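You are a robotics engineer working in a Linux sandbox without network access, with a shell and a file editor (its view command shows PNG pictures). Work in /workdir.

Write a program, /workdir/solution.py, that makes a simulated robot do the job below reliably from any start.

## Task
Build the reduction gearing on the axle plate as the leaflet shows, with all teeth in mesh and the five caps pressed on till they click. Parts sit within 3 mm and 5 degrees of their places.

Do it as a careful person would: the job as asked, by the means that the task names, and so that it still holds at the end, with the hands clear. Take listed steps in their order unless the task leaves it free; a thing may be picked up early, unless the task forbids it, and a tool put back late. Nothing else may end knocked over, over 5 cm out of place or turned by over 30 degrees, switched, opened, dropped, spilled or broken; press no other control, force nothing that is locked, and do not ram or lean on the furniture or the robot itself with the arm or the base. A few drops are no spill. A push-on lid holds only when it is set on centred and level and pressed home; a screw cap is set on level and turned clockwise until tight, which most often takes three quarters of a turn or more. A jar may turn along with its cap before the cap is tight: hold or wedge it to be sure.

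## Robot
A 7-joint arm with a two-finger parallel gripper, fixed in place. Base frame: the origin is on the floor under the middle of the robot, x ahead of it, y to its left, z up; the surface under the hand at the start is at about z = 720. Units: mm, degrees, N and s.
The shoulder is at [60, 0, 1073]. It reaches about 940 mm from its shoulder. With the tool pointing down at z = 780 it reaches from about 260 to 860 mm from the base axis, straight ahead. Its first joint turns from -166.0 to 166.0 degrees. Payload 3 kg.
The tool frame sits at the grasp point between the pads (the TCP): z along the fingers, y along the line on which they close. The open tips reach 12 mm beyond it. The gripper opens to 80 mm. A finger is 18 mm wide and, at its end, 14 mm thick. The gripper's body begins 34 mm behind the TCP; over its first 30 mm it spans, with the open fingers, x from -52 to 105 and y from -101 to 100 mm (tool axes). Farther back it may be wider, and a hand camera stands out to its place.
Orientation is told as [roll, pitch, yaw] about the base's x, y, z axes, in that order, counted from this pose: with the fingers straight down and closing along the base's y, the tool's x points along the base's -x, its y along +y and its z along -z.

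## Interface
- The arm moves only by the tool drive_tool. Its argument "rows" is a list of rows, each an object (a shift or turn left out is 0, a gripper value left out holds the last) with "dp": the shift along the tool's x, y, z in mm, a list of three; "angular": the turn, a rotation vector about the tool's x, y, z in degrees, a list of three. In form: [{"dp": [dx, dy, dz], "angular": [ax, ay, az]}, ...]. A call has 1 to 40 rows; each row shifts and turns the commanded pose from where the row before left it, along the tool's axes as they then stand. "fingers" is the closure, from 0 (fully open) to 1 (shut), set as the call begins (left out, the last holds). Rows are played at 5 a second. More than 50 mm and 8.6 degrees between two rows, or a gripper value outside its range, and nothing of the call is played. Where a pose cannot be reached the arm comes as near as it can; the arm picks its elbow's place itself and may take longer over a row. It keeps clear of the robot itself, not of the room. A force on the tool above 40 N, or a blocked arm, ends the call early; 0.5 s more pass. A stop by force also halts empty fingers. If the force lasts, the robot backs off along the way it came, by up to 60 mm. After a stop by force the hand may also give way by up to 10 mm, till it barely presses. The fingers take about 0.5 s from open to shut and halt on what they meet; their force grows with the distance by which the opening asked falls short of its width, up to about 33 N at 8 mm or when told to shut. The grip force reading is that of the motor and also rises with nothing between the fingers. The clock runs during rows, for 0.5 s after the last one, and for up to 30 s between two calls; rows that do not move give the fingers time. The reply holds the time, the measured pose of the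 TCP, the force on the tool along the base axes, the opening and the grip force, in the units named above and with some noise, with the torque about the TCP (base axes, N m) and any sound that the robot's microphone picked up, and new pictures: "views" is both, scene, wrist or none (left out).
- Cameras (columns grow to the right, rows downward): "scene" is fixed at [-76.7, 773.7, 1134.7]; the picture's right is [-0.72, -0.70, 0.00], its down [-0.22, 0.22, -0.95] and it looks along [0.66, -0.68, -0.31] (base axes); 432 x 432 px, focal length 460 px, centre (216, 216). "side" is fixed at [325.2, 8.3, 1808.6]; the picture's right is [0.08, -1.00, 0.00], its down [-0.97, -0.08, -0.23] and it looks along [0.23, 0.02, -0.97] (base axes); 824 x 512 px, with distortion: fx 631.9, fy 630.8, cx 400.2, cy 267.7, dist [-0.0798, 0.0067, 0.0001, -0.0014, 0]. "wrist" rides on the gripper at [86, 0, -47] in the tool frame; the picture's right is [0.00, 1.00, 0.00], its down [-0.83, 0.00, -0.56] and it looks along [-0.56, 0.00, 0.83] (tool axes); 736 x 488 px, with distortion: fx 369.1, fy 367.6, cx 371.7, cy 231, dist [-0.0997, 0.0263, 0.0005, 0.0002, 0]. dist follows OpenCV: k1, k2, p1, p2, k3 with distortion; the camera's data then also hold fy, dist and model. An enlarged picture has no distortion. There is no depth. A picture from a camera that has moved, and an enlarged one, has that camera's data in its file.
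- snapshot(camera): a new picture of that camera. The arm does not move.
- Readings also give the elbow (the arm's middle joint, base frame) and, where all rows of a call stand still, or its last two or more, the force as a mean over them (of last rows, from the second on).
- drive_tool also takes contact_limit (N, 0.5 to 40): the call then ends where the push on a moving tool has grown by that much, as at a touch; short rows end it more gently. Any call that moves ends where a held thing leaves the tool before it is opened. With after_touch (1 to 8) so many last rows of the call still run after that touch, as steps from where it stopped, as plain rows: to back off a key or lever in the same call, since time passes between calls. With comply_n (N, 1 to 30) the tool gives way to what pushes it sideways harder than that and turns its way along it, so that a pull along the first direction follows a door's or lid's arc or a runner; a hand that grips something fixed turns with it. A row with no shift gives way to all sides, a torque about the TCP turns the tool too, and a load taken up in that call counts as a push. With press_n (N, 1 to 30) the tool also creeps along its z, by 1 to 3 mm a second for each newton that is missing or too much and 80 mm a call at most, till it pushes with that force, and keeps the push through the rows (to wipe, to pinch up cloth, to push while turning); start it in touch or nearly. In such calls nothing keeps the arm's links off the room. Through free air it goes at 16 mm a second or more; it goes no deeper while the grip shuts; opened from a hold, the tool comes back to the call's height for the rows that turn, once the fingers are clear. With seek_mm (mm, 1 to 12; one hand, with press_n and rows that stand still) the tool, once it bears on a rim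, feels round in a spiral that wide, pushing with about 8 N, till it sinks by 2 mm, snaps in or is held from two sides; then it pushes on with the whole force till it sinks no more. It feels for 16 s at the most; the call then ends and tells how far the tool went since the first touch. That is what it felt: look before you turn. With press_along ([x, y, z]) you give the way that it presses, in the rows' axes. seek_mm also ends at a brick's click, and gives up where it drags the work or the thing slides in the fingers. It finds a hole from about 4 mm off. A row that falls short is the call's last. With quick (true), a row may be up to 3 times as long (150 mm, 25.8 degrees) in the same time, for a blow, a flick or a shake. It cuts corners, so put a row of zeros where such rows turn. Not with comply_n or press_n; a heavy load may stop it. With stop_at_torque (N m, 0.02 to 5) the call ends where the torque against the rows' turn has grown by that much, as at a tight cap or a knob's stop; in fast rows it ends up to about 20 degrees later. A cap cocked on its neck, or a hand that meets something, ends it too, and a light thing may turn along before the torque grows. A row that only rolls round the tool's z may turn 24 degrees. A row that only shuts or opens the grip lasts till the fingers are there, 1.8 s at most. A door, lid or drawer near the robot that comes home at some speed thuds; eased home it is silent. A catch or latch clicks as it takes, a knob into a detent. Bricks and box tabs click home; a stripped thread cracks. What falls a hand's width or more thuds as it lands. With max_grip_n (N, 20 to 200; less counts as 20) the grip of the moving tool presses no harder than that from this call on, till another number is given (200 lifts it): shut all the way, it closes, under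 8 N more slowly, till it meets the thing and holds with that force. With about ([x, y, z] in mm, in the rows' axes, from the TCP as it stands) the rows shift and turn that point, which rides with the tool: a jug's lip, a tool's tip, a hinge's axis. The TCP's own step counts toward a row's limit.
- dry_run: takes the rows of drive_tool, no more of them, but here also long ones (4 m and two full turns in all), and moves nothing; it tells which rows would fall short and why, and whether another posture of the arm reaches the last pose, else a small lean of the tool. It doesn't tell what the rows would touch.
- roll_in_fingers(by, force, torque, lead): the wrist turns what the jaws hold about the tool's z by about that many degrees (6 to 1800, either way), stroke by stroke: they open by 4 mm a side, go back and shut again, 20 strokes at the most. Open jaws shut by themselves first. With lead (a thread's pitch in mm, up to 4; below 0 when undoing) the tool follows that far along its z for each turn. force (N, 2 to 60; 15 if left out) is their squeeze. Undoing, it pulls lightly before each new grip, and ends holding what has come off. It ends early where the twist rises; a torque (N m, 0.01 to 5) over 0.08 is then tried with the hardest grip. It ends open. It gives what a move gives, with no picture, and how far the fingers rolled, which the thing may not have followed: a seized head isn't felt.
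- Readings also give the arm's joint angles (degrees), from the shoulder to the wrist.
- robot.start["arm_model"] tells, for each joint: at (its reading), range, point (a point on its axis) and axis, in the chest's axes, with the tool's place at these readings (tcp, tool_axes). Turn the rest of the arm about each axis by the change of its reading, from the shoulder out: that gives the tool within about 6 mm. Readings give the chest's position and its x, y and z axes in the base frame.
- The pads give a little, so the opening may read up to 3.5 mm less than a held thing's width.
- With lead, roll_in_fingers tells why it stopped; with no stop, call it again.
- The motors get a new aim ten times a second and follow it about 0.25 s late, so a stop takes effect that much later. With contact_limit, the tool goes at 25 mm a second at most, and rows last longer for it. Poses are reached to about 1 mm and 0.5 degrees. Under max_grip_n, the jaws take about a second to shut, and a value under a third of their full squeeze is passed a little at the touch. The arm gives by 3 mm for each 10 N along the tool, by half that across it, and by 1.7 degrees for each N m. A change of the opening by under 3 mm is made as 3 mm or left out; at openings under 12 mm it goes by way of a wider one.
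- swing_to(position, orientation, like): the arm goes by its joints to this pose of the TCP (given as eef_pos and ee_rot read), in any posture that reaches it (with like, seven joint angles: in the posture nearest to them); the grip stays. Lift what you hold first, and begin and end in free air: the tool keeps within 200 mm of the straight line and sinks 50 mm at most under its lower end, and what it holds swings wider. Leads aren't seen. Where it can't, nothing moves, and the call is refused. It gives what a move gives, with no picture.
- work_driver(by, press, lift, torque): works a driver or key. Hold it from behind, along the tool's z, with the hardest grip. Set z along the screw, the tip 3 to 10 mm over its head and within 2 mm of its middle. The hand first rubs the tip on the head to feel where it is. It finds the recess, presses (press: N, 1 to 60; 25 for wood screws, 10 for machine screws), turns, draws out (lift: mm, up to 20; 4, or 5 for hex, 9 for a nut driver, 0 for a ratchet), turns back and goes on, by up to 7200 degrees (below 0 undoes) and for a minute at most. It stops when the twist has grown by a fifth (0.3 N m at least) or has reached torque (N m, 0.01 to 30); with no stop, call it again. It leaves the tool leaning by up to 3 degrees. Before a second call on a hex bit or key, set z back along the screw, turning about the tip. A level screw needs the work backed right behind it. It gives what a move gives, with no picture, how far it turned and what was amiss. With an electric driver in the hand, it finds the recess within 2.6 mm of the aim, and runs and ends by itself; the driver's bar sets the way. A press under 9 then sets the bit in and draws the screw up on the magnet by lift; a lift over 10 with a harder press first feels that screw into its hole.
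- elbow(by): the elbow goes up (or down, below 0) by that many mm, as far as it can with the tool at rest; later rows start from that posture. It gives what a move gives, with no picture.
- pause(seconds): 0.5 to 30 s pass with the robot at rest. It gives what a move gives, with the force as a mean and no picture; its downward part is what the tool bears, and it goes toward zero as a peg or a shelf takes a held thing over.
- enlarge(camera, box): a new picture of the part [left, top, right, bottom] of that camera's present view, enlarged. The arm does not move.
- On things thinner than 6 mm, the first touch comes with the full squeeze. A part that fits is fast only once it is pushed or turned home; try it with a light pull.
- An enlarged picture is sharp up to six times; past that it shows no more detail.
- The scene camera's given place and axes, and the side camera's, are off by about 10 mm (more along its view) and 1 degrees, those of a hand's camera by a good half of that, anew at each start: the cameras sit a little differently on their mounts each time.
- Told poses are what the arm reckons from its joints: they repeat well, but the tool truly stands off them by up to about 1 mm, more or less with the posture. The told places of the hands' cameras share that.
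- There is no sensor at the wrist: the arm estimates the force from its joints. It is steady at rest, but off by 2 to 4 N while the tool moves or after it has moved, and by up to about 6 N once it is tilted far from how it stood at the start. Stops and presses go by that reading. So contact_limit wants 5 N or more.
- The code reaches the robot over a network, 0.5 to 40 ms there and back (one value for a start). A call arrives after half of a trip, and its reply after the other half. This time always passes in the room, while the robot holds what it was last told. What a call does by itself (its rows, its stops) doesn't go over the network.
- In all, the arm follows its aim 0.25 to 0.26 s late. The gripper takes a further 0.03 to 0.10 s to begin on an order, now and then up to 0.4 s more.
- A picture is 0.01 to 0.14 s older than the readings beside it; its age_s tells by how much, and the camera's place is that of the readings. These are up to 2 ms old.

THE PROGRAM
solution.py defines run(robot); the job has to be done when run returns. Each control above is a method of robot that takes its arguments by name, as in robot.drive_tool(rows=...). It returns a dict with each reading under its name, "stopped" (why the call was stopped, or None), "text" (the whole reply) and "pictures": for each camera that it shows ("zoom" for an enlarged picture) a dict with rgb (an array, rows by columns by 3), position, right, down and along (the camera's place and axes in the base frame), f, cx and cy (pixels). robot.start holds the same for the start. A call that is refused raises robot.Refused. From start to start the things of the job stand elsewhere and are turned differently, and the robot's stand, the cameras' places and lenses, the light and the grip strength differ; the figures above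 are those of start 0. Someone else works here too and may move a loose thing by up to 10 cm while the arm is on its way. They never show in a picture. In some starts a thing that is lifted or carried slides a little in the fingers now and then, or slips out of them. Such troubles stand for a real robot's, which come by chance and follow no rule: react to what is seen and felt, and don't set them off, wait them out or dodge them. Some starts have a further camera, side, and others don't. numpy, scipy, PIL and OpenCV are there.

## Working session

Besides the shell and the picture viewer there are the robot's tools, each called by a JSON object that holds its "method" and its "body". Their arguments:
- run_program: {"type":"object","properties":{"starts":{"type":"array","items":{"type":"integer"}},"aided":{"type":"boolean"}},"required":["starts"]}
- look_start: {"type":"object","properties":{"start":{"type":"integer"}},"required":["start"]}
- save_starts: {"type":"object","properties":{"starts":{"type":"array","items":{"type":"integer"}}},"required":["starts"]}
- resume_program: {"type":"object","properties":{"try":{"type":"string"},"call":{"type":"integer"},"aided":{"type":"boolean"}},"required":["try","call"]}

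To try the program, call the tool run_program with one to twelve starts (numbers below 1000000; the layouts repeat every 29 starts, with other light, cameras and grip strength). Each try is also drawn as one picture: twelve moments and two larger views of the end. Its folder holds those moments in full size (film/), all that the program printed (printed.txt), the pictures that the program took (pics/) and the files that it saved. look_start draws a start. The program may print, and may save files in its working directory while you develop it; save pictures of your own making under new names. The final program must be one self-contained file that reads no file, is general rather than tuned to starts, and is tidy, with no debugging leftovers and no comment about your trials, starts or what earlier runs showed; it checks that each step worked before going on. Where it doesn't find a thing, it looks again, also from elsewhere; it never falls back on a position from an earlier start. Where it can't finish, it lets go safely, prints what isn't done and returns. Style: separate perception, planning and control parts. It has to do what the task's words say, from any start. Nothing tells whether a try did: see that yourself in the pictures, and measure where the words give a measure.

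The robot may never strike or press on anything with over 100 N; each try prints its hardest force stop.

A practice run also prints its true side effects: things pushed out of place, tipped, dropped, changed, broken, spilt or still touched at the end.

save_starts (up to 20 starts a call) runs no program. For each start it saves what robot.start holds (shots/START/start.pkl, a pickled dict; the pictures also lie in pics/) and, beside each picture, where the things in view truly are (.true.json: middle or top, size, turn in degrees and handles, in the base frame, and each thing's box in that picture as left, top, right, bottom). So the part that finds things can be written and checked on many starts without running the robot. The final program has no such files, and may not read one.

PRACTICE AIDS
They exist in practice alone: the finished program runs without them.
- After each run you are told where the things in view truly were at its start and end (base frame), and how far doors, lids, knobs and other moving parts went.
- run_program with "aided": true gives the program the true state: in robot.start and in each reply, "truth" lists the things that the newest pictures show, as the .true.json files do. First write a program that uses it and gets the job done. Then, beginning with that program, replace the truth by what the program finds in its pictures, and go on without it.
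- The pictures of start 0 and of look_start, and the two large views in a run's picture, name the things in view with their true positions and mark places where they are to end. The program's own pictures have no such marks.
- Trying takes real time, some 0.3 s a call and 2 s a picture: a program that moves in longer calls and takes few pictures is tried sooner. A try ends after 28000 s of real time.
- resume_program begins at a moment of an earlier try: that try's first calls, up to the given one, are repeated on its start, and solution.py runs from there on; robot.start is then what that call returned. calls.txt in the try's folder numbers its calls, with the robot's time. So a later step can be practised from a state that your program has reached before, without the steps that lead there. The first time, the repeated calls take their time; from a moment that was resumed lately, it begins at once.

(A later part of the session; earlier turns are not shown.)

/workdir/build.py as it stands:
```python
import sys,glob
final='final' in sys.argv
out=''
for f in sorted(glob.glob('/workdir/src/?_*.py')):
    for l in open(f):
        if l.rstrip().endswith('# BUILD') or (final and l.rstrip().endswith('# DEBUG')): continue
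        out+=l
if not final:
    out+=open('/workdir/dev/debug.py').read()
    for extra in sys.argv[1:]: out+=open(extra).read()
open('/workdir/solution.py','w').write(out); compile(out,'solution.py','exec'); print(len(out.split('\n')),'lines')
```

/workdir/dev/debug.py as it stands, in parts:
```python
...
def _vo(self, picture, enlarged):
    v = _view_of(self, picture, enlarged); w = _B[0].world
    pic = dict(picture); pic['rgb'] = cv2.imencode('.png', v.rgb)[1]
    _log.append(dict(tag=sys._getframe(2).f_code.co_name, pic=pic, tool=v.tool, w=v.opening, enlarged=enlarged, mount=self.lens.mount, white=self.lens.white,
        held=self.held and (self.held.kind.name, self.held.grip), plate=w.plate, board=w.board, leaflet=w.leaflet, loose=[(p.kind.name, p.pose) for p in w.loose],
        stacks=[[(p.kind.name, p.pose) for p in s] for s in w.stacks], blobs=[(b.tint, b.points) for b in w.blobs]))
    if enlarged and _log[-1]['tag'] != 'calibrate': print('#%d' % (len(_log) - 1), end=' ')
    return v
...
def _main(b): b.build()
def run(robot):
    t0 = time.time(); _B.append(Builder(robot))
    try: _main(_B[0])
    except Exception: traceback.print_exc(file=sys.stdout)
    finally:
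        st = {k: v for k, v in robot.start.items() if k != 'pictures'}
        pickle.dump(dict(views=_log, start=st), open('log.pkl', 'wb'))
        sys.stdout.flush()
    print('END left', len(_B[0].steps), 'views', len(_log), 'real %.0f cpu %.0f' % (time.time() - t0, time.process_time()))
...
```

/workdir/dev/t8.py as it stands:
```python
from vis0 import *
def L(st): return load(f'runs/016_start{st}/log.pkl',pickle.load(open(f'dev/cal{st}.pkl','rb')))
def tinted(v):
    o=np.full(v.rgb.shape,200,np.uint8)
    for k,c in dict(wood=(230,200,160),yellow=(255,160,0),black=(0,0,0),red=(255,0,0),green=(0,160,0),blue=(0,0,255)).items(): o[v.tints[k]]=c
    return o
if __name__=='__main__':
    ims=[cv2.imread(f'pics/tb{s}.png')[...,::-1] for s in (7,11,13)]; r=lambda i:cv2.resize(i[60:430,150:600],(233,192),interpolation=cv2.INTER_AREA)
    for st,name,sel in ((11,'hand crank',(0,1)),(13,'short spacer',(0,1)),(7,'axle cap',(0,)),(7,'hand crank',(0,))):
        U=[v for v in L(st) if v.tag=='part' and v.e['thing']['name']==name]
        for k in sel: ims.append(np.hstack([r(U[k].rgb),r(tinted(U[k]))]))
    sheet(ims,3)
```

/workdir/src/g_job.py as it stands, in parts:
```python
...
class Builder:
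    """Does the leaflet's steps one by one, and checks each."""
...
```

```bash
cd /workdir && cat src/c_vision.py
```

```text
from b_models import *  # BUILD
# ======================================================================================
# Perception: pictures, and fitting models to them
# ======================================================================================


class Lens:
    """What is learnt about the hand camera: its place on the tool and its colour cast."""

    def __init__(self, picture, tool):
        self.told_mounts = []
        self.white = np.ones(3)
        self.mount = inverse(tool) @ self.told_pose(picture)
        self.doubt, self.calibrated = 12.0, False

    @staticmethod
    def told_pose(picture):
        pose = shift(*picture["position"])
        axes = np.array([picture["right"], picture["down"], picture["along"]]).T
        pose[:3, :3] = Rotation.from_matrix(axes).as_matrix()
        return pose

    def tool_pose(self, picture, reading):
        """The tool's pose as the mean of its reading and of what the camera's told place implies."""
        told = self.told_pose(picture)
        self.told_mounts.append(inverse(reading) @ told)
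        return mean_pose([reading, told @ inverse(mean_pose(self.told_mounts))])

    def learn_white(self, views):
        """Takes the bare table, which fills most of the upper half of these views, as grey."""
        pixels = np.vstack([view.smooth[:len(view.smooth) // 2:4, ::4].reshape(-1, 3) for view in views])
        self.white = np.median(pixels / (pixels.mean(axis=1, keepdims=True) + 1e-3), axis=0)


class View:
    """A picture of the hand camera, whole or enlarged, with all that relates it to the room."""

    def __init__(self, picture, tool, opening, lens, enlarged=False):
        self.rgb = np.ascontiguousarray(picture["rgb"], np.uint8)
        self.smooth = cv2.GaussianBlur(self.rgb.astype(np.float32), (0, 0), 0.8)
        self.size = np.array(self.rgb.shape[1::-1])
        self.focal = np.array([picture["f"], picture.get("fy", picture["f"])], float)
        self.centre = np.array([picture["cx"], picture["cy"]]) - 0.5
        self.distortion = np.array(picture.get("dist", np.zeros(5)), float)
        self.tool, self.opening, self.lens, self.enlarged = tool, opening, lens, enlarged

    @property
    def camera(self):
        return self.tool @ self.lens.mount

    def pixels(self, points):
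        """Where points that are given in the camera's frame lie in the picture."""
        depth = np.maximum(points[..., 2], 1.0)
        x, y = points[..., 0] / depth, points[..., 1] / depth
        if self.distortion.any():
            k1, k2, p1, p2, k3 = self.distortion
            r2 = np.minimum(x * x + y * y, 3.0)
            gain = 1 + r2 * (k1 + r2 * (k2 + r2 * k3))
            x, y = (x * gain + 2 * p1 * x * y + p2 * (r2 + 2 * x * x),
                    y * gain + 2 * p2 * x * y + p1 * (r2 + 2 * y * y))
        return np.stack([x, y], axis=-1) * self.focal + self.centre

    def project(self, points):
        return self.pixels(apply(inverse(self.camera), points))

    def rays(self, pixels):
        matrix = np.array([[self.focal[0], 0, self.centre[0]], [0, self.focal[1], self.centre[1]], [0, 0, 1]])
        flat = cv2.undistortPointsIter(np.array(pixels, float).reshape(-1, 1, 2), matrix, self.distortion,
                                       None, None, (3, 30, 1e-6)).reshape(-1, 2)
        return np.c_[flat, np.ones(len(flat))] @ self.camera[:3, :3].T

    def on_level(self, pixels, z):
        """The points at height z that these pixels show."""
        eye, rays = place_of(self.camera), self.rays(pixels)
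        return eye + rays * ((z - eye[2]) / np.minimum(rays[:, 2:], -0.02))

    def scale_at(self, point):
        """Pixels for each mm at this point."""
        return self.focal[0] / max(apply(inverse(self.camera), point)[2], 20.0)

    def frames(self, pixels, border=4):
        return ((pixels > border) & (pixels < self.size - 1 - border)).all(axis=-1)

    def fingers_hide(self, points, margin):
        """Which of the points, given in the camera's frame, lie behind a finger."""
        points = apply(self.lens.mount, points)
        return leaving_distance(grown(finger_boxes(self.opening), margin), points, place_of(self.lens.mount) - points) > 0

    def shows(self, points):
        points = apply(inverse(self.camera), np.atleast_2d(points))
        return self.frames(self.pixels(points)) & ~self.fingers_hide(points, self.lens.doubt)

    def hand_mask(self):
        mask = np.zeros(self.rgb.shape[:2], np.uint8)
        for corners in box_corners(grown(finger_boxes(self.opening), self.lens.doubt)):
            pixels = self.pixels(apply(inverse(self.lens.mount), corners)).clip(-2e4, 2e4)
            cv2.fillConvexPoly(mask, cv2.convexHull(pixels.astype(np.int32)), 1)
        return mask > 0

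    def covered_by(self, points, margin):
        """Where the picture shows a thing with these points on it, or its surroundings up to margin mm."""
        empty = np.ones(self.rgb.shape[:2], np.uint8)
        pixels = self.project(points)
        framed = self.frames(pixels, 0)
        if not framed.any():
            return empty == 0
        columns, rows = np.rint(pixels[framed]).astype(int).T
        empty[rows, columns] = 0
        return cv2.distanceTransform(empty, cv2.DIST_L2, 3) < margin * self.scale_at(points[framed].mean(axis=0))

    @cached_property
    def features(self):
        grey = cv2.cvtColor(self.rgb, cv2.COLOR_RGB2GRAY)
        return cv2.SIFT_create(1500).detectAndCompute(grey, (~self.hand_mask()).astype(np.uint8))

    @cached_property
    def balanced(self):
        """The picture with the table's colour and brightness brought to one."""
        colours = cv2.GaussianBlur(self.smooth, (0, 0), 0.6) / self.lens.white.astype(np.float32)
        return colours / np.float32(np.percentile(colours[::4, ::4, 1], 70) + 1e-3)

    @cached_property
    def tints(self):
        """For each colour that the things have, where the picture shows it."""
        hue, saturation, value = cv2.split(cv2.cvtColor(self.balanced, cv2.COLOR_RGB2HSV))
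        chroma = saturation * value
        vivid = (saturation > 0.3) & (chroma > 0.09)
        warm = (hue > 18) & (hue < 68)
        return {
            "red": vivid & ((hue < 16) | (hue > 335)),
            "yellow": warm & (chroma > 0.1) & (saturation > 0.6),
            "green": vivid & (hue > 100) & (hue < 175),
            "blue": vivid & (saturation > 0.4) & (hue > 205) & (hue < 255),
            "wood": warm & (saturation > 0.17) & (saturation <= 0.6) & (value > 0.4),
            "black": (value < 0.38) & (chroma < 0.1),
            "dusky": (value < 0.58) & (chroma < 0.12),
        }

    def mask(self, tint, world):
        """Where a part's colour shows. Its paler shades count only beside the slab that has them too."""
        mask = self.tints[tint]
        if tint == "yellow":
            return mask | (self.tints["wood"] & ~self.slab_mask(BOARD, world.board))
        if tint == "black":
            return self.without_shadows(mask | (self.tints["dusky"] & ~self.slab_mask(SLAB, world.plate)))
        return mask

    def slab_mask(self, slab, pose):
        mask = np.zeros(self.rgb.shape[:2], np.uint8)
        if pose is not None:
            hull = cv2.convexHull(self.project(apply(pose, slab.surface)).clip(-2e4, 2e4).astype(np.int32))
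            cv2.polylines(cv2.fillConvexPoly(mask, hull, 1), [hull], True, 1, 12 if self.enlarged else 6)
        return mask > 0

    def without_shadows(self, dark):
        """In an enlarged picture, a sharp edge parts what is black from its soft shadow."""
        if not self.enlarged:
            return dark
        core = ndimage.binary_erosion(self.balanced.max(axis=2) < 0.27, iterations=2)
        return cv2.watershed(self.smooth.astype(np.uint8), np.where(dark, 2 * core, 1).astype(np.int32)) == 2


def sample(image, pixels):
    pixels = pixels.astype(np.float32)
    return cv2.remap(image, pixels[..., 0], pixels[..., 1], cv2.INTER_LINEAR, borderMode=cv2.BORDER_REPLICATE)


def edge_pixels(view, edges, poses):
    """Where edge samples lie in the picture and how they run, at one or many poses in the camera's frame."""
    turns, places = np.swapaxes(poses[..., :3, :3], -1, -2), poses[..., None, :3, 3]
    pixels = view.pixels(edges[:, :3] @ turns + places)
    along = view.pixels((edges[:, :3] + 0.1 * edges[:, 3:]) @ turns + places) - pixels
    return pixels, along / (np.linalg.norm(along, axis=-1, keepdims=True) + 1e-12)


def visible_edges(view, shape, pose):
    """The edge samples of a shape, at this pose in the camera's frame, that the view can show."""
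    edges = shape.edges_seen_from(place_of(inverse(pose)))
    seen = apply(pose, edges[:, :3])
    return edges[(seen[:, 2] > 20) & view.frames(view.pixels(seen)) & ~view.fingers_hide(seen, 0.5)]


def best_by_edges(views, shape, poses, tolerance):
    """Of many similar poses, the one at which the shape's edges meet the most contrast."""
    poses = np.array(poses)
    evidence = np.zeros(len(poses))
    for view in views:
        seen = inverse(view.camera) @ poses
        edges = visible_edges(view, shape, seen[len(seen) // 2])
        if len(edges):
            stride = len(edges) // 400 + 1
            pixels, along = edge_pixels(view, edges[::stride], seen)
            across = along[..., ::-1] * (1, -1) * max(1.0, tolerance * view.scale_at(place_of(poses[0])))
            contrast = np.linalg.norm(sample(view.smooth, pixels + across) - sample(view.smooth, pixels - across), axis=2)
            evidence += stride * (contrast / (contrast + 25)).sum(axis=1)
    return poses[np.argmax(evidence)]


class EdgeMatch:
    """For each visible edge sample of a shape, the picture's edge that lies across from it."""

    def __init__(self, view, shape, pose, reach):
        """pose is the shape's in the camera's frame; edges are sought up to reach mm away."""
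        edges = visible_edges(view, shape, pose)
        self.view, self.points = view, edges[:, :3]
        self.scale = view.focal[0] / apply(pose, self.points)[:, 2]
        pixels, along = edge_pixels(view, edges, pose)
        self.normals = along[:, ::-1] * (1, -1)
        self.found, self.weights = pixels, np.zeros(0)
        if len(edges):
            offsets, self.weights = self.seek(pixels, along, int(max(3, reach * np.median(self.scale))))
            self.found = pixels + self.normals * offsets[:, None]

    def seek(self, pixels, along, span):
        steps = np.arange(-span - 2, span + 3)
        line = pixels[:, None] + self.normals[:, None] * steps[:, None]
        profile = sum(sample(self.view.smooth, line + k * along[:, None]) for k in (-1.5, 0, 1.5)) / 3
        slope = np.linalg.norm(profile[:, 2:] - profile[:, :-2], axis=2) / 2
        inner = slope[:, 1:-1]
        peaks = (inner >= slope[:, 2:]) & (inner > slope[:, :-2])
        best = np.argmax(np.sqrt(inner) * peaks * np.exp(-0.7 * (steps[2:-2] / span) ** 2), axis=1)
        rows = np.arange(len(best))
        before, top, after = (slope[rows, best + k] for k in range(3))
        fine = (0.5 * (before - after) / np.minimum(before - 2 * top + after, -1e-6)).clip(-0.5, 0.5)
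        return steps[2:-2][best] + fine, ((top - 1.5) / 5).clip(0, 1) * peaks[rows, best]

    def misses(self, pose):
        """By how many pixels the shape's edges miss those of the picture at this pose."""
        return ((self.view.pixels(apply(pose, self.points)) - self.found) * self.normals).sum(axis=1)


def moved(pose, six, pivot=(0.0, 0.0, 0.0)):
    """The pose shifted and turned in the axes in which it is given, about a point of its own."""
    centre = apply(pose, pivot)
    return shift(*centre) @ nudge(six) @ shift(*-centre) @ pose


def refine_pose(views, shape, pose, reaches, spread):
    """Fits a shape's pose so that its edges fall on those of the pictures.

    spread tells how far it may be off in each of its three shifts and three turns. Gives the pose
    and its support: the share of the visible edges that the pictures bear out.
    """
    six, stiffness = np.zeros(6), 1 / np.square(np.maximum(spread, 1e-3))
    backs = [inverse(view.camera) for view in views]
    for reach in reaches:
        matches = [EdgeMatch(view, shape, back @ moved(pose, six, shape.middle), reach) for view, back in zip(views, backs)]
        strength = np.concatenate([match.weights for match in matches])
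        scale = np.concatenate([match.scale for match in matches])
        if len(strength) < 8:
            return pose, 0.0

        def misses(trial):
            posed = moved(pose, trial, shape.middle)
            return np.concatenate([match.misses(back @ posed) for match, back in zip(matches, backs)])

        tolerance = np.maximum(0.5, reach * scale / 4)
        miss = misses(six)
        slopes = np.array([(misses(six + step) - miss) * 1e3 for step in np.eye(6) * 1e-3]).T
        for leniency in (3, 2, 1, 1, 1):
            weights = strength / (1 + (miss / (tolerance * leniency)) ** 2) ** 2 / (3 * tolerance) ** 2
            step = -np.linalg.solve(slopes.T @ (slopes * weights[:, None]) + np.diag(stiffness),
                                    slopes.T @ (weights * miss) + stiffness * six)
            six, miss = six + step, miss + slopes @ step
    return moved(pose, six, shape.middle), float(np.mean(strength * (np.abs(miss) < np.maximum(0.8, 0.3 * scale))))


class Outline:
    """The patch of one colour around a point of a view, with which silhouettes are compared."""

    SCALE = 3.0

    def __init__(self, view, mask, unknown, point, radius):
        self.view, self.back = view, inverse(view.camera)
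        self.factor = self.SCALE / view.scale_at(point)
        side = int(2 * radius * self.SCALE)
        self.origin = view.project(point) * self.factor - side / 2
        warp = np.c_[np.eye(2) * self.factor, -self.origin]
        self.known = cv2.warpAffine((~(unknown | view.hand_mask())).astype(np.float32), warp, (side, side))
        self.mask = cv2.warpAffine(mask.astype(np.float32), warp, (side, side)) * self.known

    def draw(self, shape, pose):
        """The silhouette of the shape's coloured prisms, and where it can be compared with the patch."""
        coloured, other = np.zeros((2, *self.mask.shape), np.uint8)
        for prism in shape.prisms:
            pixels = self.view.pixels(apply(self.back @ pose, prism.corners)) * self.factor - self.origin
            pixels = np.rint(pixels.clip(-2e3, 2e3) * 16).astype(np.int32)
            for piece in prism.pieces:
                cv2.fillConvexPoly(coloured if prism.tinted else other, cv2.convexHull(pixels[piece]), 1, cv2.LINE_8, 4)
        return coloured, self.known * (1 - other * coloured)

    def shrunk(self, image, pixel):
        side = max(8, int(len(image) / (pixel * self.SCALE)))
        return cv2.resize(image.astype(np.float32), (side, side), interpolation=cv2.INTER_AREA)

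    def difference(self, shape, pose, blur):
        drawn, known = self.draw(shape, pose)
        return cv2.GaussianBlur(self.shrunk((drawn - self.mask) * known, blur), (0, 0), 1.0).ravel() * blur

    def overlap(self, shape, pose):
        """The most that the silhouette, shifted a little, covers of the patch, less what it covers beside it."""
        drawn = self.shrunk(self.draw(shape, pose)[0], 1.0)[8:-8, 8:-8]
        return float(cv2.matchTemplate(self.shrunk(2 * self.mask - self.known, 1.0), drawn, cv2.TM_CCORR).max())

    def agreement(self, shape, pose):
        """Near 1 where the colour fills the silhouette and ends at its border."""
        drawn, known = self.draw(shape, pose)
        around = cv2.dilate(drawn, cv2.getStructuringElement(cv2.MORPH_ELLIPSE, (9, 9))) - drawn
        border = cv2.erode(drawn, np.ones((3, 3))) - cv2.erode(drawn, np.ones((7, 7)))

        def filled(region):
            return float((self.mask * known * region).sum() / ((known * region).sum() + 10))

        return min(filled(border), filled(drawn) + 0.08) - filled(around)


def fit_outline(outlines, shape, pose, spread, blurs):
    """The pose near this one whose silhouettes cover the patches best; what has no spread stays."""
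    spread = np.array(spread, float)
    free = np.flatnonzero(spread)
    steps = np.diag([0.7, 0.7, 0.7, 3.0, 3.0, 3.0])[free]
    six, stiffness = np.zeros(6), 1 / spread[free] ** 2
    for blur in blurs:
        def gap(trial):
            posed = moved(pose, trial, shape.middle)
            return np.concatenate([outline.difference(shape, posed, blur) for outline in outlines])

        slopes = np.array([(gap(six + step) - gap(six - step)) / (2 * step.sum()) for step in steps]).T
        step = np.linalg.solve(slopes.T @ slopes + np.diag(stiffness + 1e-3), slopes.T @ gap(six) + stiffness * six[free])
        six[free] -= step / max(1.0, np.abs(step / steps.sum(axis=1)).max() / 8)
    return moved(pose, six, shape.middle)
```

```bash
cd /workdir && cat src/d_finding.py; cat /tmp/t.py; ls; ls dev shots
```

```text
from c_vision import *  # BUILD


# ======================================================================================
# Perception: finding the things
# ======================================================================================

GRID_STEP = 3.0
GRID = np.stack(np.meshgrid(np.arange(190, 980, GRID_STEP), np.arange(-620, 780, GRID_STEP), [0.0], indexing="ij"),
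                axis=-1)[:, :, 0].astype(np.float32)


def triangulate(first, second):
    """The points of the room whose patterns both views show."""
    (keys_a, marks_a), (keys_b, marks_b) = first.features, second.features
    if min(len(keys_a), len(keys_b)) < 2:
        return np.zeros((0, 3))
    pairs = [best for best, other in cv2.BFMatcher().knnMatch(marks_a, marks_b, k=2) if best.distance < 0.8 * other.distance]
    if not pairs:
        return np.zeros((0, 3))
    rays_a = first.rays([keys_a[pair.queryIdx].pt for pair in pairs])
    rays_b = second.rays([keys_b[pair.trainIdx].pt for pair in pairs])
    base, normals = place_of(second.camera) - place_of(first.camera), np.cross(rays_a, rays_b)
    sizes = np.linalg.norm(normals, axis=1) + 1e-9
    depths = (np.cross(base, rays_b) * normals).sum(axis=1) / sizes ** 2
    meet = (np.abs(normals @ base) / sizes < 4) & (sizes > 0.2) & (depths > 100)
    return (place_of(first.camera) + rays_a * depths[:, None])[meet]


def find_leaflet(views):
    """The pose of the leaflet, as the sloping sheet on which most patterns lie, or None."""
    points = np.vstack([triangulate(*pair) for pair in combinations(views, 2)])
    heights = points[:, 2] - TABLE_Z
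    points = points[(heights > 12) & (heights < 260) & (points[:, 0] < 1200)]
    most, leaflet = 25, None
    for yaw in np.arange(-30, 30, 0.5):
        local = apply(turn(z=-yaw), points)
        feet = local[:, 0] - (local[:, 2] - TABLE_Z) / np.tan(np.radians(LEAFLET_SLOPE))
        near = np.abs(feet - np.arange(600, 1100)[:, None]) < 3
        on_sheet = near[np.argmax(near.sum(axis=1))]
        if on_sheet.sum() > most:
            most, middle = on_sheet.sum(), np.percentile(local[on_sheet, 1], (1, 99)).mean()
            leaflet = turn(z=yaw) @ shift(feet[on_sheet].mean(), middle, TABLE_Z)
    if leaflet is None:
        return None
    slope = turn(y=-LEAFLET_SLOPE)
    trials = [leaflet @ shift(x, y) @ slope for x in (-3, 0, 3) for y in range(-45, 46, 2)]
    return best_by_edges(views, SHEET, trials, 2.0) @ inverse(slope)


def mean_over_views(views, images, z):
    """For each cell of the table's grid at height z, the mean of what the views show, and how many do."""
    total = 0.0
    for view, image in zip(views, images):
        pixels = view.project(GRID + (0, 0, z)).astype(np.float32)
        total = total + cv2.remap(image, pixels, None, cv2.INTER_LINEAR)
    return total[..., :-1] / np.maximum(total[..., -1:], 1), total[..., -1]


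def beside_hand(view, layers):
    """The layers as one image that is blank on the fingers, with a last layer that tells where it isn't."""
    seen = ~view.hand_mask()
    return np.dstack([layer * seen for layer in layers] + [seen]).astype(np.float32)


def find_slab(views, likeness, size, slab, pins):
    """The pose of a flat slab with pins, which stands out from the table by likeness(view), or None."""
    level = mean_over_views(views, [beside_hand(view, [likeness(view)]) for view in views], TABLE_Z + size[2])[0][..., 0]
    cells = np.mgrid[-48:49, -48:49, :1].transpose(1, 2, 3, 0)[:, :, 0] * GRID_STEP
    most, pose = 0.25, None
    for yaw in range(0, 180, 3):
        outside = (np.abs(apply(turn(z=-yaw), cells))[..., :2] - np.divide(size[:2], 2)).max(axis=2)
        inner, ring = outside < 0, (outside >= 0) & (outside < 14)
        score = cv2.filter2D(level, -1, inner / inner.sum() - ring / ring.sum())
        if score.max() > most:
            most, pose = score.max(), shift(*GRID.reshape(-1, 3)[np.argmax(score), :2], TABLE_Z) @ turn(z=yaw)
    if pose is None:
        return None
    pose = refine_pose(views, slab, pose, (8, 6, 4, 3), (9, 9, 0, 0, 0, 4))[0]
    return best_by_edges(views, pins, [pose, pose @ turn(z=180)], 2.0)


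def blueness(view):
    red, green, blue = cv2.split(cv2.GaussianBlur(view.balanced, (0, 0), 1.5))
    return ((2 * blue - red - green) / (red + green + blue + 0.1) / 0.05).clip(-0.2, 1)


def find_plate(views):
    return find_slab(views, blueness, PLATE_SIZE, SLAB, AXLES)


def find_board(views):
    return find_slab(views, lambda view: view.tints["wood"], BOARD_SIZE, BOARD, BOARD_PEGS)


def plainness(view):
    light = view.balanced[..., 1]
    return cv2.blur(np.abs(light - cv2.blur(light, (13, 13))), (7, 7)) < 0.022


def find_table(views):
    """The cells of the grid that lie on the table: those within the largest plain area."""
    plain = mean_over_views(views, [beside_hand(view, [plainness(view)]) for view in views], TABLE_Z)[0][..., 0] > 0.6
    labels = ndimage.label(ndimage.binary_opening(plain, iterations=3))[0]
    if not labels.any():
        return np.ones(labels.shape, bool)
    largest = labels == np.argmax(np.bincount(labels[labels > 0]))
    widened = ndimage.binary_fill_holes(ndimage.distance_transform_edt(~largest) < 25)
    return ndimage.distance_transform_edt(widened) > 22 if not widened.all() else widened


def find_blobs(views, world):
    """The lumps of space on the table that nearly all views show in one of the parts' colours."""
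    tints = sorted({kind.tint for kind in KINDS})
    images = [beside_hand(view, [ndimage.binary_closing(view.mask(tint, world), iterations=2) for tint in tints])
              for view in views]
    heights = np.arange(TABLE_Z + 2, TABLE_Z + 90, GRID_STEP)
    floor, filled = np.where(find_table(views), world.floor(GRID, margin=5), np.inf), []
    for z in heights:
        share, count = mean_over_views(views, images, z)
        filled.append((share > 0.7) & ((count > 1.9) & (z > floor + 1))[..., None])
    filled = np.array(filled)
    fixed = KDTree(replace(world, loose=[], blobs=[]).obstacles())
    blobs = []
    for number, tint in enumerate(tints):
        cells = np.argwhere(filled[..., number])
        points = GRID[cells[:, 1], cells[:, 2]] + np.outer(heights[cells[:, 0]], UP)
        filled[(*cells[fixed.query(points)[0] < 3.0].T, number)] = False
        labels = ndimage.label(filled[..., number])[0][tuple(cells.T)]
        sizes = np.bincount(labels)
        blobs += [Blob(tint, points[labels == label]) for label in np.flatnonzero((sizes >= 12) & (sizes < 6000)) if label]
    return [blob for blob in blobs if blob.points[:, 2].min() < TABLE_Z + 20
            or world.floor(blob.middle, margin=20) == TABLE_Z + PLATE_SIZE[2]]


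UPRIGHT_SPREAD, FREE_SPREAD = (30, 30, 30, 0, 0, 30), (30,) * 6
FAIR_FIT, SURE_FIT = 1.0, 1.6


def outlines_of(views, thing, tint, radius, world):
    """The patches of a colour around a thing; where other things show, they tell nothing."""
    others = world.obstacles(without=thing)
    others = others[np.linalg.norm(others - thing.middle, axis=1) < 110]
    return [Outline(view, view.mask(tint, world), view.covered_by(others, 1.8), thing.middle, radius) for view in views]


def attitudes(kind):
    """The ways in which a part may be turned, coarsely, each with its spread."""
    spins = range(0, 360, 30) if kind is CRANK else [0]
    for tilt in range(0, 91 if kind.reversible else 181, 30):
        count = max(1, round((12 if kind.teeth else 24) * np.sin(np.radians(tilt))))
        for heading, spin in product(np.arange(count) * 360 / count, spins):
            if not (kind.reversible and tilt == 90 and heading >= 180):
                yield turn(z=heading) @ turn(y=tilt) @ turn(z=spin)


def match_teeth(views, outlines, kind, pose, spread):
    """A gear's pose, spun till the teeth of first its wheel and then its pinion are those of the pictures."""
    def mismatch(trial):
        return sum(np.square(outline.difference(kind.shape, trial, 0.7)).sum() for outline in outlines)

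    pitch = 360 / kind.teeth
    pose = min((pose @ turn(z=spin) for spin in np.arange(6) * pitch / 6), key=mismatch)
    pose = fit_outline(outlines, kind.shape, pose, spread, (1, 0.7, 0.7))
    pose = refine_pose(views, Shape(kind.shape.prisms[:1]), pose, (1.0, 0.6), np.divide(spread, 6))[0]
    spun = (pose @ turn(z=spin) for spin in np.arange(0, kind.period - 1, pitch))
    return max(spun, key=lambda trial: refine_pose(views, kind.shape, trial, (0.6,), np.divide(spread, 60))[1])


def settle(views, outlines, kind, pose, reaches, spread):
    """The part as its edges place it, and how well edges and colour bear it out (2 at best)."""
    pose, support = refine_pose(views, kind.shape, pose, reaches, spread)
    return Part(kind, pose), support + np.mean([outline.agreement(kind.shape, pose) for outline in outlines])


def fit_part(views, outlines, kind, pose, spread):
    """The part and its score, from a rough pose."""
    pose = fit_outline(outlines, kind.shape, pose, spread, (4, 3, 2, 2, 1.5))
    if kind in GEARS:
        pose = match_teeth(views, outlines, kind, pose, spread)
    else:
        pose = fit_outline(outlines, kind.shape, pose, spread, (1, 1, 0.7))
    return settle(views, outlines, kind, pose, (1.5, 1.0, 0.7, 0.5), np.divide(spread, 6))


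def identify(views, thing, kinds, world):
    """Which of these kinds of one colour lies where the thing is, and how: the part and its score."""
    outlines = outlines_of(views, thing, kinds[0].tint, max(kind.shape.radius for kind in kinds) + 16, world)
    guesses = [(kind, shift(*thing.middle) @ attitude @ shift(*-kind.shape.surface.mean(axis=0)))
               for kind in kinds for attitude in attitudes(kind)]
    best, most = None, -np.inf
    for upright, count in ((True, 2), (False, 6)):
        ranked = sorted((guess for guess in guesses if (tilt_of(guess[1]) < 1) == upright),
                        key=lambda guess: -sum(outline.overlap(guess[0].shape, guess[1]) for outline in outlines))
        for kind, pose in ranked[:count]:
            part, score = fit_part(views, outlines, kind, pose, UPRIGHT_SPREAD if upright else FREE_SPREAD)
            score -= 0.0 if upright else 0.08
            if score > most:
                best, most = part, score
        if most > SURE_FIT:
            return best, most
    for jolt in np.random.default_rng(0).normal(size=(16, 6)) * (1.5, 1.5, 1.5, 7, 7, 7):
        pose = moved(best.pose, jolt, best.kind.shape.middle)
        part, score = settle(views, outlines, best.kind, pose, (3, 2.5, 2, 1.5, 1.0, 0.7, 0.5), (5, 5, 5, 20, 20, 20))
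        if score - 0.08 > most:
            best, most = part, score - 0.08
    return best, most


def resting(part, world):
    """The part's pose, set quite upright and onto its floor if it nearly is so."""
    pose = part.pose
    if part.kind.reversible and tilt_of(pose) > 90:
        pose = pose @ shift(z=part.kind.height) @ turn(x=180)
    if tilt_of(pose) > 4:
        return pose
    upright = turn(z=yaw_of(pose))
    x, y, z = part.middle - apply(upright, part.kind.shape.middle)
    floor = world.floor(apply(pose, part.kind.shape.prisms[0].corners)).max()
    return shift(x, y, floor if abs(z - floor) < 2.5 else z) @ upright


def calibrate(views, blob, world):
    """Finds the camera's true place on the tool from views of one upright gear; tells whether that worked."""
    kind = next(gear for gear in GEARS if gear.tint == blob.tint)
    sightings = []
    for view in views:
        outlines = [Outline(view, view.mask(kind.tint, world), False, blob.middle, 60)]
        pose = fit_outline(outlines, kind.shape, shift(*blob.middle[:2], TABLE_Z), (99, 99, 0, 0, 0, 0), (8,) * 7)
        part, score = fit_part([view], outlines, kind, pose, UPRIGHT_SPREAD)
        if score > 1.3:
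            sightings.append((view, part.pose))
    if len(sightings) < 5:
        return False
    lens, gear, points = views[0].lens, sightings[0][1], kind.shape.fixed_edges[::20, :3]
    found = []
    for view, pose in sightings:
        offset = yaw_of(gear) - yaw_of(pose)
        found.append(view.project(apply(pose @ turn(z=offset - wrap(offset, 360 / kind.teeth)), points)))

    def misses(numbers):
        mount, posed = lens.mount @ nudge(numbers[:6]), moved(gear, numbers[6:])
        return np.concatenate([(view.pixels(apply(inverse(view.tool @ mount) @ posed, points)) - pixels).ravel()
                               / view.scale_at(blob.middle) for (view, _), pixels in zip(sightings, found)])

    result = least_squares(lambda numbers: np.r_[misses(numbers), numbers[3:6] * 1.5], np.zeros(12))
    print("calibration", len(sightings), result.x.round(2), np.abs(result.fun).mean(), moved(gear, result.x[6:])[:3, 3])  # DEBUG
    if np.abs(result.fun).mean() > 0.3 or not -1.5 < moved(gear, result.x[6:])[2, 3] - TABLE_Z < BOARD_SIZE[2] + 1.5:
        return False
    lens.mount, lens.doubt, lens.calibrated = lens.mount @ nudge(result.x[:6]), 2.0, True
    return True


def nearby(pose, pivot, x=(0,), y=(0,), z=(0,), pitch=(0,), yaw=(0,)):
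    return [moved(pose, (*numbers[:3], 0, *numbers[3:]), pivot) for numbers in product(x, y, z, pitch, yaw)]


def span(limit, step):
    return np.arange(-limit, limit + step / 2, step)


def track_plate(views, world, axle, doubt, screens=()):
    """The plate's pose, sought up to doubt mm from where it was and truest at this axle, and its support."""
    screens = [(shape, inverse(world.plate) @ pose) for shape, pose in screens]
    slab, *raised = world.assembly()
    pivot, pose = AXLE_TIPS[axle], world.plate
    whole = Group([slab, *raised], screens, pivot)
    while doubt > 1:
        step = doubt / 4
        trials = nearby(pose, pivot, x=span(doubt, step), y=span(doubt, step), yaw=span(doubt / 2, step / 1.5))
        pose, doubt = best_by_edges(views, whole, trials, step * 0.7), step * 1.2
    pose = refine_pose(views, whole, pose, (1.2, 0.8), (2, 2, 0.4, 0, 0, 1))[0]
    pose = refine_pose(views, Group(raised, screens, pivot), pose, (0.7, 0.5), (0.6, 0.6, 0.2, 0, 0, 0.3))[0]
    return pose, refine_pose(views, whole, pose, (0.8,), (0.1, 0.1, 0.1, 0, 0, 0.1))[1]


def track_loose(view, part, world):
    """A loose part as this view shows it near its known pose, and its score."""
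    outlines = outlines_of([view], part, part.kind.tint, part.kind.shape.radius + 12, world)
    trials = nearby(part.pose, (0, 0, 0), x=span(3, 0.5), y=span(3, 0.5))
    pose = best_by_edges([view], part.kind.shape, trials, 0.4)
    return settle([view], outlines, part.kind, pose, (0.9, 0.6, 0.5), (2, 2, 0, 0, 0, 3 if part.kind.teeth else 0))


def screened(kind, pose, world):
    """A part at this pose, as far as the plate's things leave it to be seen."""
    screens = [(shape, inverse(pose) @ world.plate @ placed) for shape, placed in world.assembly()]
    return Group([(kind.shape, np.eye(4))], screens)


def track_held(view, kind, grip, world):
    """How an upright part sits in the fingers, in which it may have slid or tipped, and the support."""
    pose = view.tool @ grip
    group = screened(kind, pose, world)
    pivot = apply(inverse(grip), (0, 0, 6))
    trials = [view.tool @ trial for trial in nearby(grip, pivot, z=span(9, 0.5))]
    pose = best_by_edges([view], group, trials, 0.3)
    spread = (0.5, 0.5, 2, 0.7, 0.7, 2 if kind.teeth else 0)
    pose, support = refine_pose([view], group, pose, (1.0, 0.7, 0.5, 0.4), spread)
    return inverse(view.tool) @ pose, support


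def track_seated(view, kind, pose, world):
    """A part on its axle, sought up and down from this pose in the plate's frame, and its support."""
    pose = world.plate @ pose
    group = screened(kind, pose, world)
    trials = nearby(pose, (0, 0, 0), z=span(8, 0.5) + 4, yaw=span(6, 1.5) if kind.teeth else (0,))
    pose = best_by_edges([view], group, trials, 0.35)
    pose, support = refine_pose([view], group, pose, (0.8, 0.5), (0.2, 0.2, 1, 0, 0, 2 if kind.teeth else 0))
    return inverse(world.plate) @ pose, support
import sys; sys.path.insert(0,'/workdir/dev'); sys.path.insert(0,'/workdir/src')
from t8 import *
from g_job import *
st=pickle.load(open('shots/13/start.pkl','rb')); K=Kinematics(st); V=L(13)
print(np.abs([place_of(K.forward(np.array(v.e['q']))[0])-v.e['p'] for v in V]).max(0))
w=pickle.load(open('dev/w13.pkl','rb')); w.blobs=[]; P=Planner(K,w,V[0].lens)
import copy
U=[]
for p in P.survey_poses(0):
    assert K.posture(p) is not None
    v=copy.copy(V[0]); v.tool=p; U.append(v)
c=mean_over_views(U,[beside_hand(v,[v.smooth[...,0]]) for v in U],727)[1]
r=np.hypot(GRID[...,0]-60,GRID[...,1]); ok=(r<900)&(GRID[...,0]>280)&(GRID[...,1]>-520)&(GRID[...,1]<700); print(np.bincount(c[ok].round().astype(int))/ok.sum())
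for t in V[0].e['all']:
    k=[k for k in KINDS if k.name==t['name']]
    if k: w.loose.append(Part(k[0],shift(*t['centre'][:2],720)@turn(z=t['yaw'])@shift(12.5*(k[0] is CRANK))))
w.stacks[1].append(Part(GEARS[0],shift(*AXLE_TIPS[1,:2],23)))
for p in w.loose[:9]:
    t0=time.time(); g=P.grasp(p,0); T=p.pose@inverse(g.grip); print(p.kind.name,round(180-tilt_of(T)),round(yaw_of(T)),g.direct or P.setting_down(g,p.middle)[:3,3],'%.1fs'%(time.time()-t0))
build.py
dev
mont.py
pics
runs
shots
solution.py
src
start0
tab.py
tab2.py
dev:
base0.py
cal0.pkl
cal11.pkl
cal12.pkl
cal13.pkl
cal3.pkl
cal6.pkl
cal7.pkl
cal8.pkl
debug.py
e1.py
e2.py
e3.py
e4.py
e5.py
e6.py
e7.py
e8.py
e9.py
t1.py
t2.py
t3.py
t4.py
t5.py
t6.py
t7.py
t8.py
vis0.py
w11.pkl
w13.pkl
w3.pkl
w6.pkl
w7.pkl

shots:
0
1
10
11
12
13
14
2
3
4
5
6
7
8
9
```

```bash
cd /workdir && python - <<'E'
s=open('dev/debug.py').read()
s=s.replace("def run(robot):\n    t0 = time.time(); _B.append(Builder(robot))","""_truth = {}
class _R:
    def __init__(self, r): self.r = r; self.start = r.start; self.Refused = r.Refused
    def __getattr__(self, n):
        f = getattr(self.r, n)
        def g(**k):
            rep = f(**k)
            if n in ('enlarge', 'snapshot'): _truth['t'] = rep.get('truth')
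            _truth['n'] = _truth.get('n', 0) + 1
            return rep
        return g
def run(robot):
    robot = _R(robot)
    t0 = time.time(); _B.append(Builder(robot))""")
s=s.replace("blobs=[(b.tint, b.points) for b in w.blobs]))","blobs=[(b.tint, b.points) for b in w.blobs], truth=_truth.get('t'), call=_truth.get('n')))")
open('dev/debug.py','w').write(s)
E
python build.py
```

```text
1910 lines
```

{"method": "run_program", "body": {"starts": [1,8], "aided": true}}

```text
start 1: the program ran to its end; ended at 1122 s after 807 calls; force stops 0; side effects: none; picture: runs/017_start1/film.png
truly, at the start (base frame, mm): axle plate middle [680.0, 205.0, 756.0], turned -5.0 degrees; short spacer middle [739.0, 355.0, 725.0], turned 7.0 degrees; short spacer middle [489.0, 383.0, 725.0], turned 122.0 degrees; medium spacer middle [407.0, 206.0, 729.0], turned -155.0 degrees; long spacer middle [540.0, 248.0, 733.0], turned 68.0 degrees; extra long spacer middle [662.0, 310.0, 737.0], turned 144.0 degrees; hand crank middle [401.0, 371.0, 749.0], turned 104.0 degrees; red gear middle [576.0, 84.0, 727.0], turned 94.0 degrees; yellow gear middle [654.0, 73.0, 727.0], turned 15.0 degrees; green gear middle [502.0, 67.0, 727.0], turned -118.0 degrees; blue gear middle [584.0, -87.0, 727.0], turned 92.0 degrees; axle cap middle [429.0, 124.0, 727.0], turned -42.0 degrees; axle cap middle [641.0, -35.0, 727.0], turned 76.0 degrees; axle cap middle [484.0, -82.0, 727.0], turned 102.0 degrees; axle cap middle [646.0, -99.0, 727.0], turned -69.0 degrees; axle cap middle [664.0, -166.0, 727.0], turned 52.0 degrees
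truly, at the end (base frame, mm): axle plate middle [680.0, 205.0, 756.0], turned -5.0 degrees; short spacer middle [658.0, 214.0, 738.0], turned -32.0 degrees; short spacer middle [628.0, 203.0, 738.0], turned 61.0 degrees; medium spacer middle [688.0, 197.0, 742.0], turned -163.0 degrees; long spacer middle [723.0, 209.0, 746.0], turned 109.0 degrees; extra long spacer middle [756.0, 190.0, 750.0], turned 136.0 degrees; hand crank middle [615.0, 204.0, 772.0], turned -6.0 degrees; red gear middle [658.0, 214.0, 750.0], turned -100.0 degrees; yellow gear middle [688.0, 197.0, 758.0], turned -17.0 degrees; green gear middle [723.0, 209.0, 766.0], turned -135.0 degrees; blue gear middle [756.0, 190.0, 774.0], turned 66.0 degrees; axle cap middle [628.0, 203.0, 790.0], turned -81.0 degrees; axle cap middle [688.0, 197.0, 774.0], turned 57.0 degrees; axle cap middle [658.0, 214.0, 766.0], turned 77.0 degrees; axle cap middle [722.0, 209.0, 782.0], turned -85.0 degrees; axle cap middle [756.0, 190.0, 790.0], turned 43.0 degrees
The short spacer for axle 2: the short spacer is no longer between the fingers; looking again.
END left 0 views 161 real 1036 cpu 102

start 8: the program ran to its end; ended at 1334 s after 841 calls; force stops 0; side effects: none; picture: runs/017_start8/film.png
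truly, at the start (base frame, mm): axle plate middle [604.0, 102.0, 756.0], turned -92.0 degrees; short spacer middle [618.0, 343.0, 731.0], turned -22.0 degrees; short spacer middle [506.0, 65.0, 725.0], turned -43.0 degrees; medium spacer middle [617.0, 379.0, 735.0], turned -146.0 degrees; long spacer middle [702.0, 175.0, 733.0], turned -138.0 degrees; extra long spacer middle [493.0, 487.0, 737.0], turned -18.0 degrees; hand crank middle [725.0, 91.0, 749.0], turned -155.0 degrees; red gear middle [594.0, -71.0, 727.0], turned 103.0 degrees; yellow gear middle [398.0, 81.0, 727.0], turned -14.0 degrees; green gear middle [522.0, -109.0, 727.0], turned 88.0 degrees; blue gear middle [720.0, -171.0, 727.0], turned -180.0 degrees; axle cap middle [764.0, 162.0, 727.0], turned 147.0 degrees; axle cap middle [701.0, -65.0, 727.0], turned 165.0 degrees; axle cap middle [506.0, -197.0, 727.0], turned -111.0 degrees; axle cap middle [541.0, -256.0, 727.0], turned -136.0 degrees; axle cap middle [748.0, 42.0, 727.0], turned 24.0 degrees
truly, at the end (base frame, mm): axle plate middle [604.0, 102.0, 756.0], turned -92.0 degrees; short spacer middle [612.0, 124.0, 738.0], turned 119.0 degrees; short spacer middle [598.0, 155.0, 738.0], turned 19.0 degrees; medium spacer middle [596.0, 94.0, 742.0], turned -51.0 degrees; long spacer middle [610.0, 60.0, 746.0], turned 23.0 degrees; extra long spacer middle [593.0, 26.0, 750.0], turned 67.0 degrees; hand crank middle [599.0, 167.0, 772.0], turned -92.0 degrees; red gear middle [611.0, 125.0, 750.0], turned 174.0 degrees; yellow gear middle [596.0, 94.0, 758.0], turned 44.0 degrees; green gear middle [610.0, 60.0, 766.0], turned 171.0 degrees; blue gear middle [593.0, 26.0, 774.0], turned -104.0 degrees; axle cap middle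 [593.0, 26.0, 790.0], turned -147.0 degrees; axle cap middle [596.0, 94.0, 774.0], turned -95.0 degrees; axle cap middle [598.0, 154.0, 790.0], turned -24.0 degrees; axle cap middle [611.0, 125.0, 766.0], turned -33.0 degrees; axle cap middle [610.0, 60.0, 782.0], turned 82.0 degrees
The axle cap for axle 3: the axle cap is no longer between the fingers; looking again.
END left 0 views 166 real 1170 cpu 133
```

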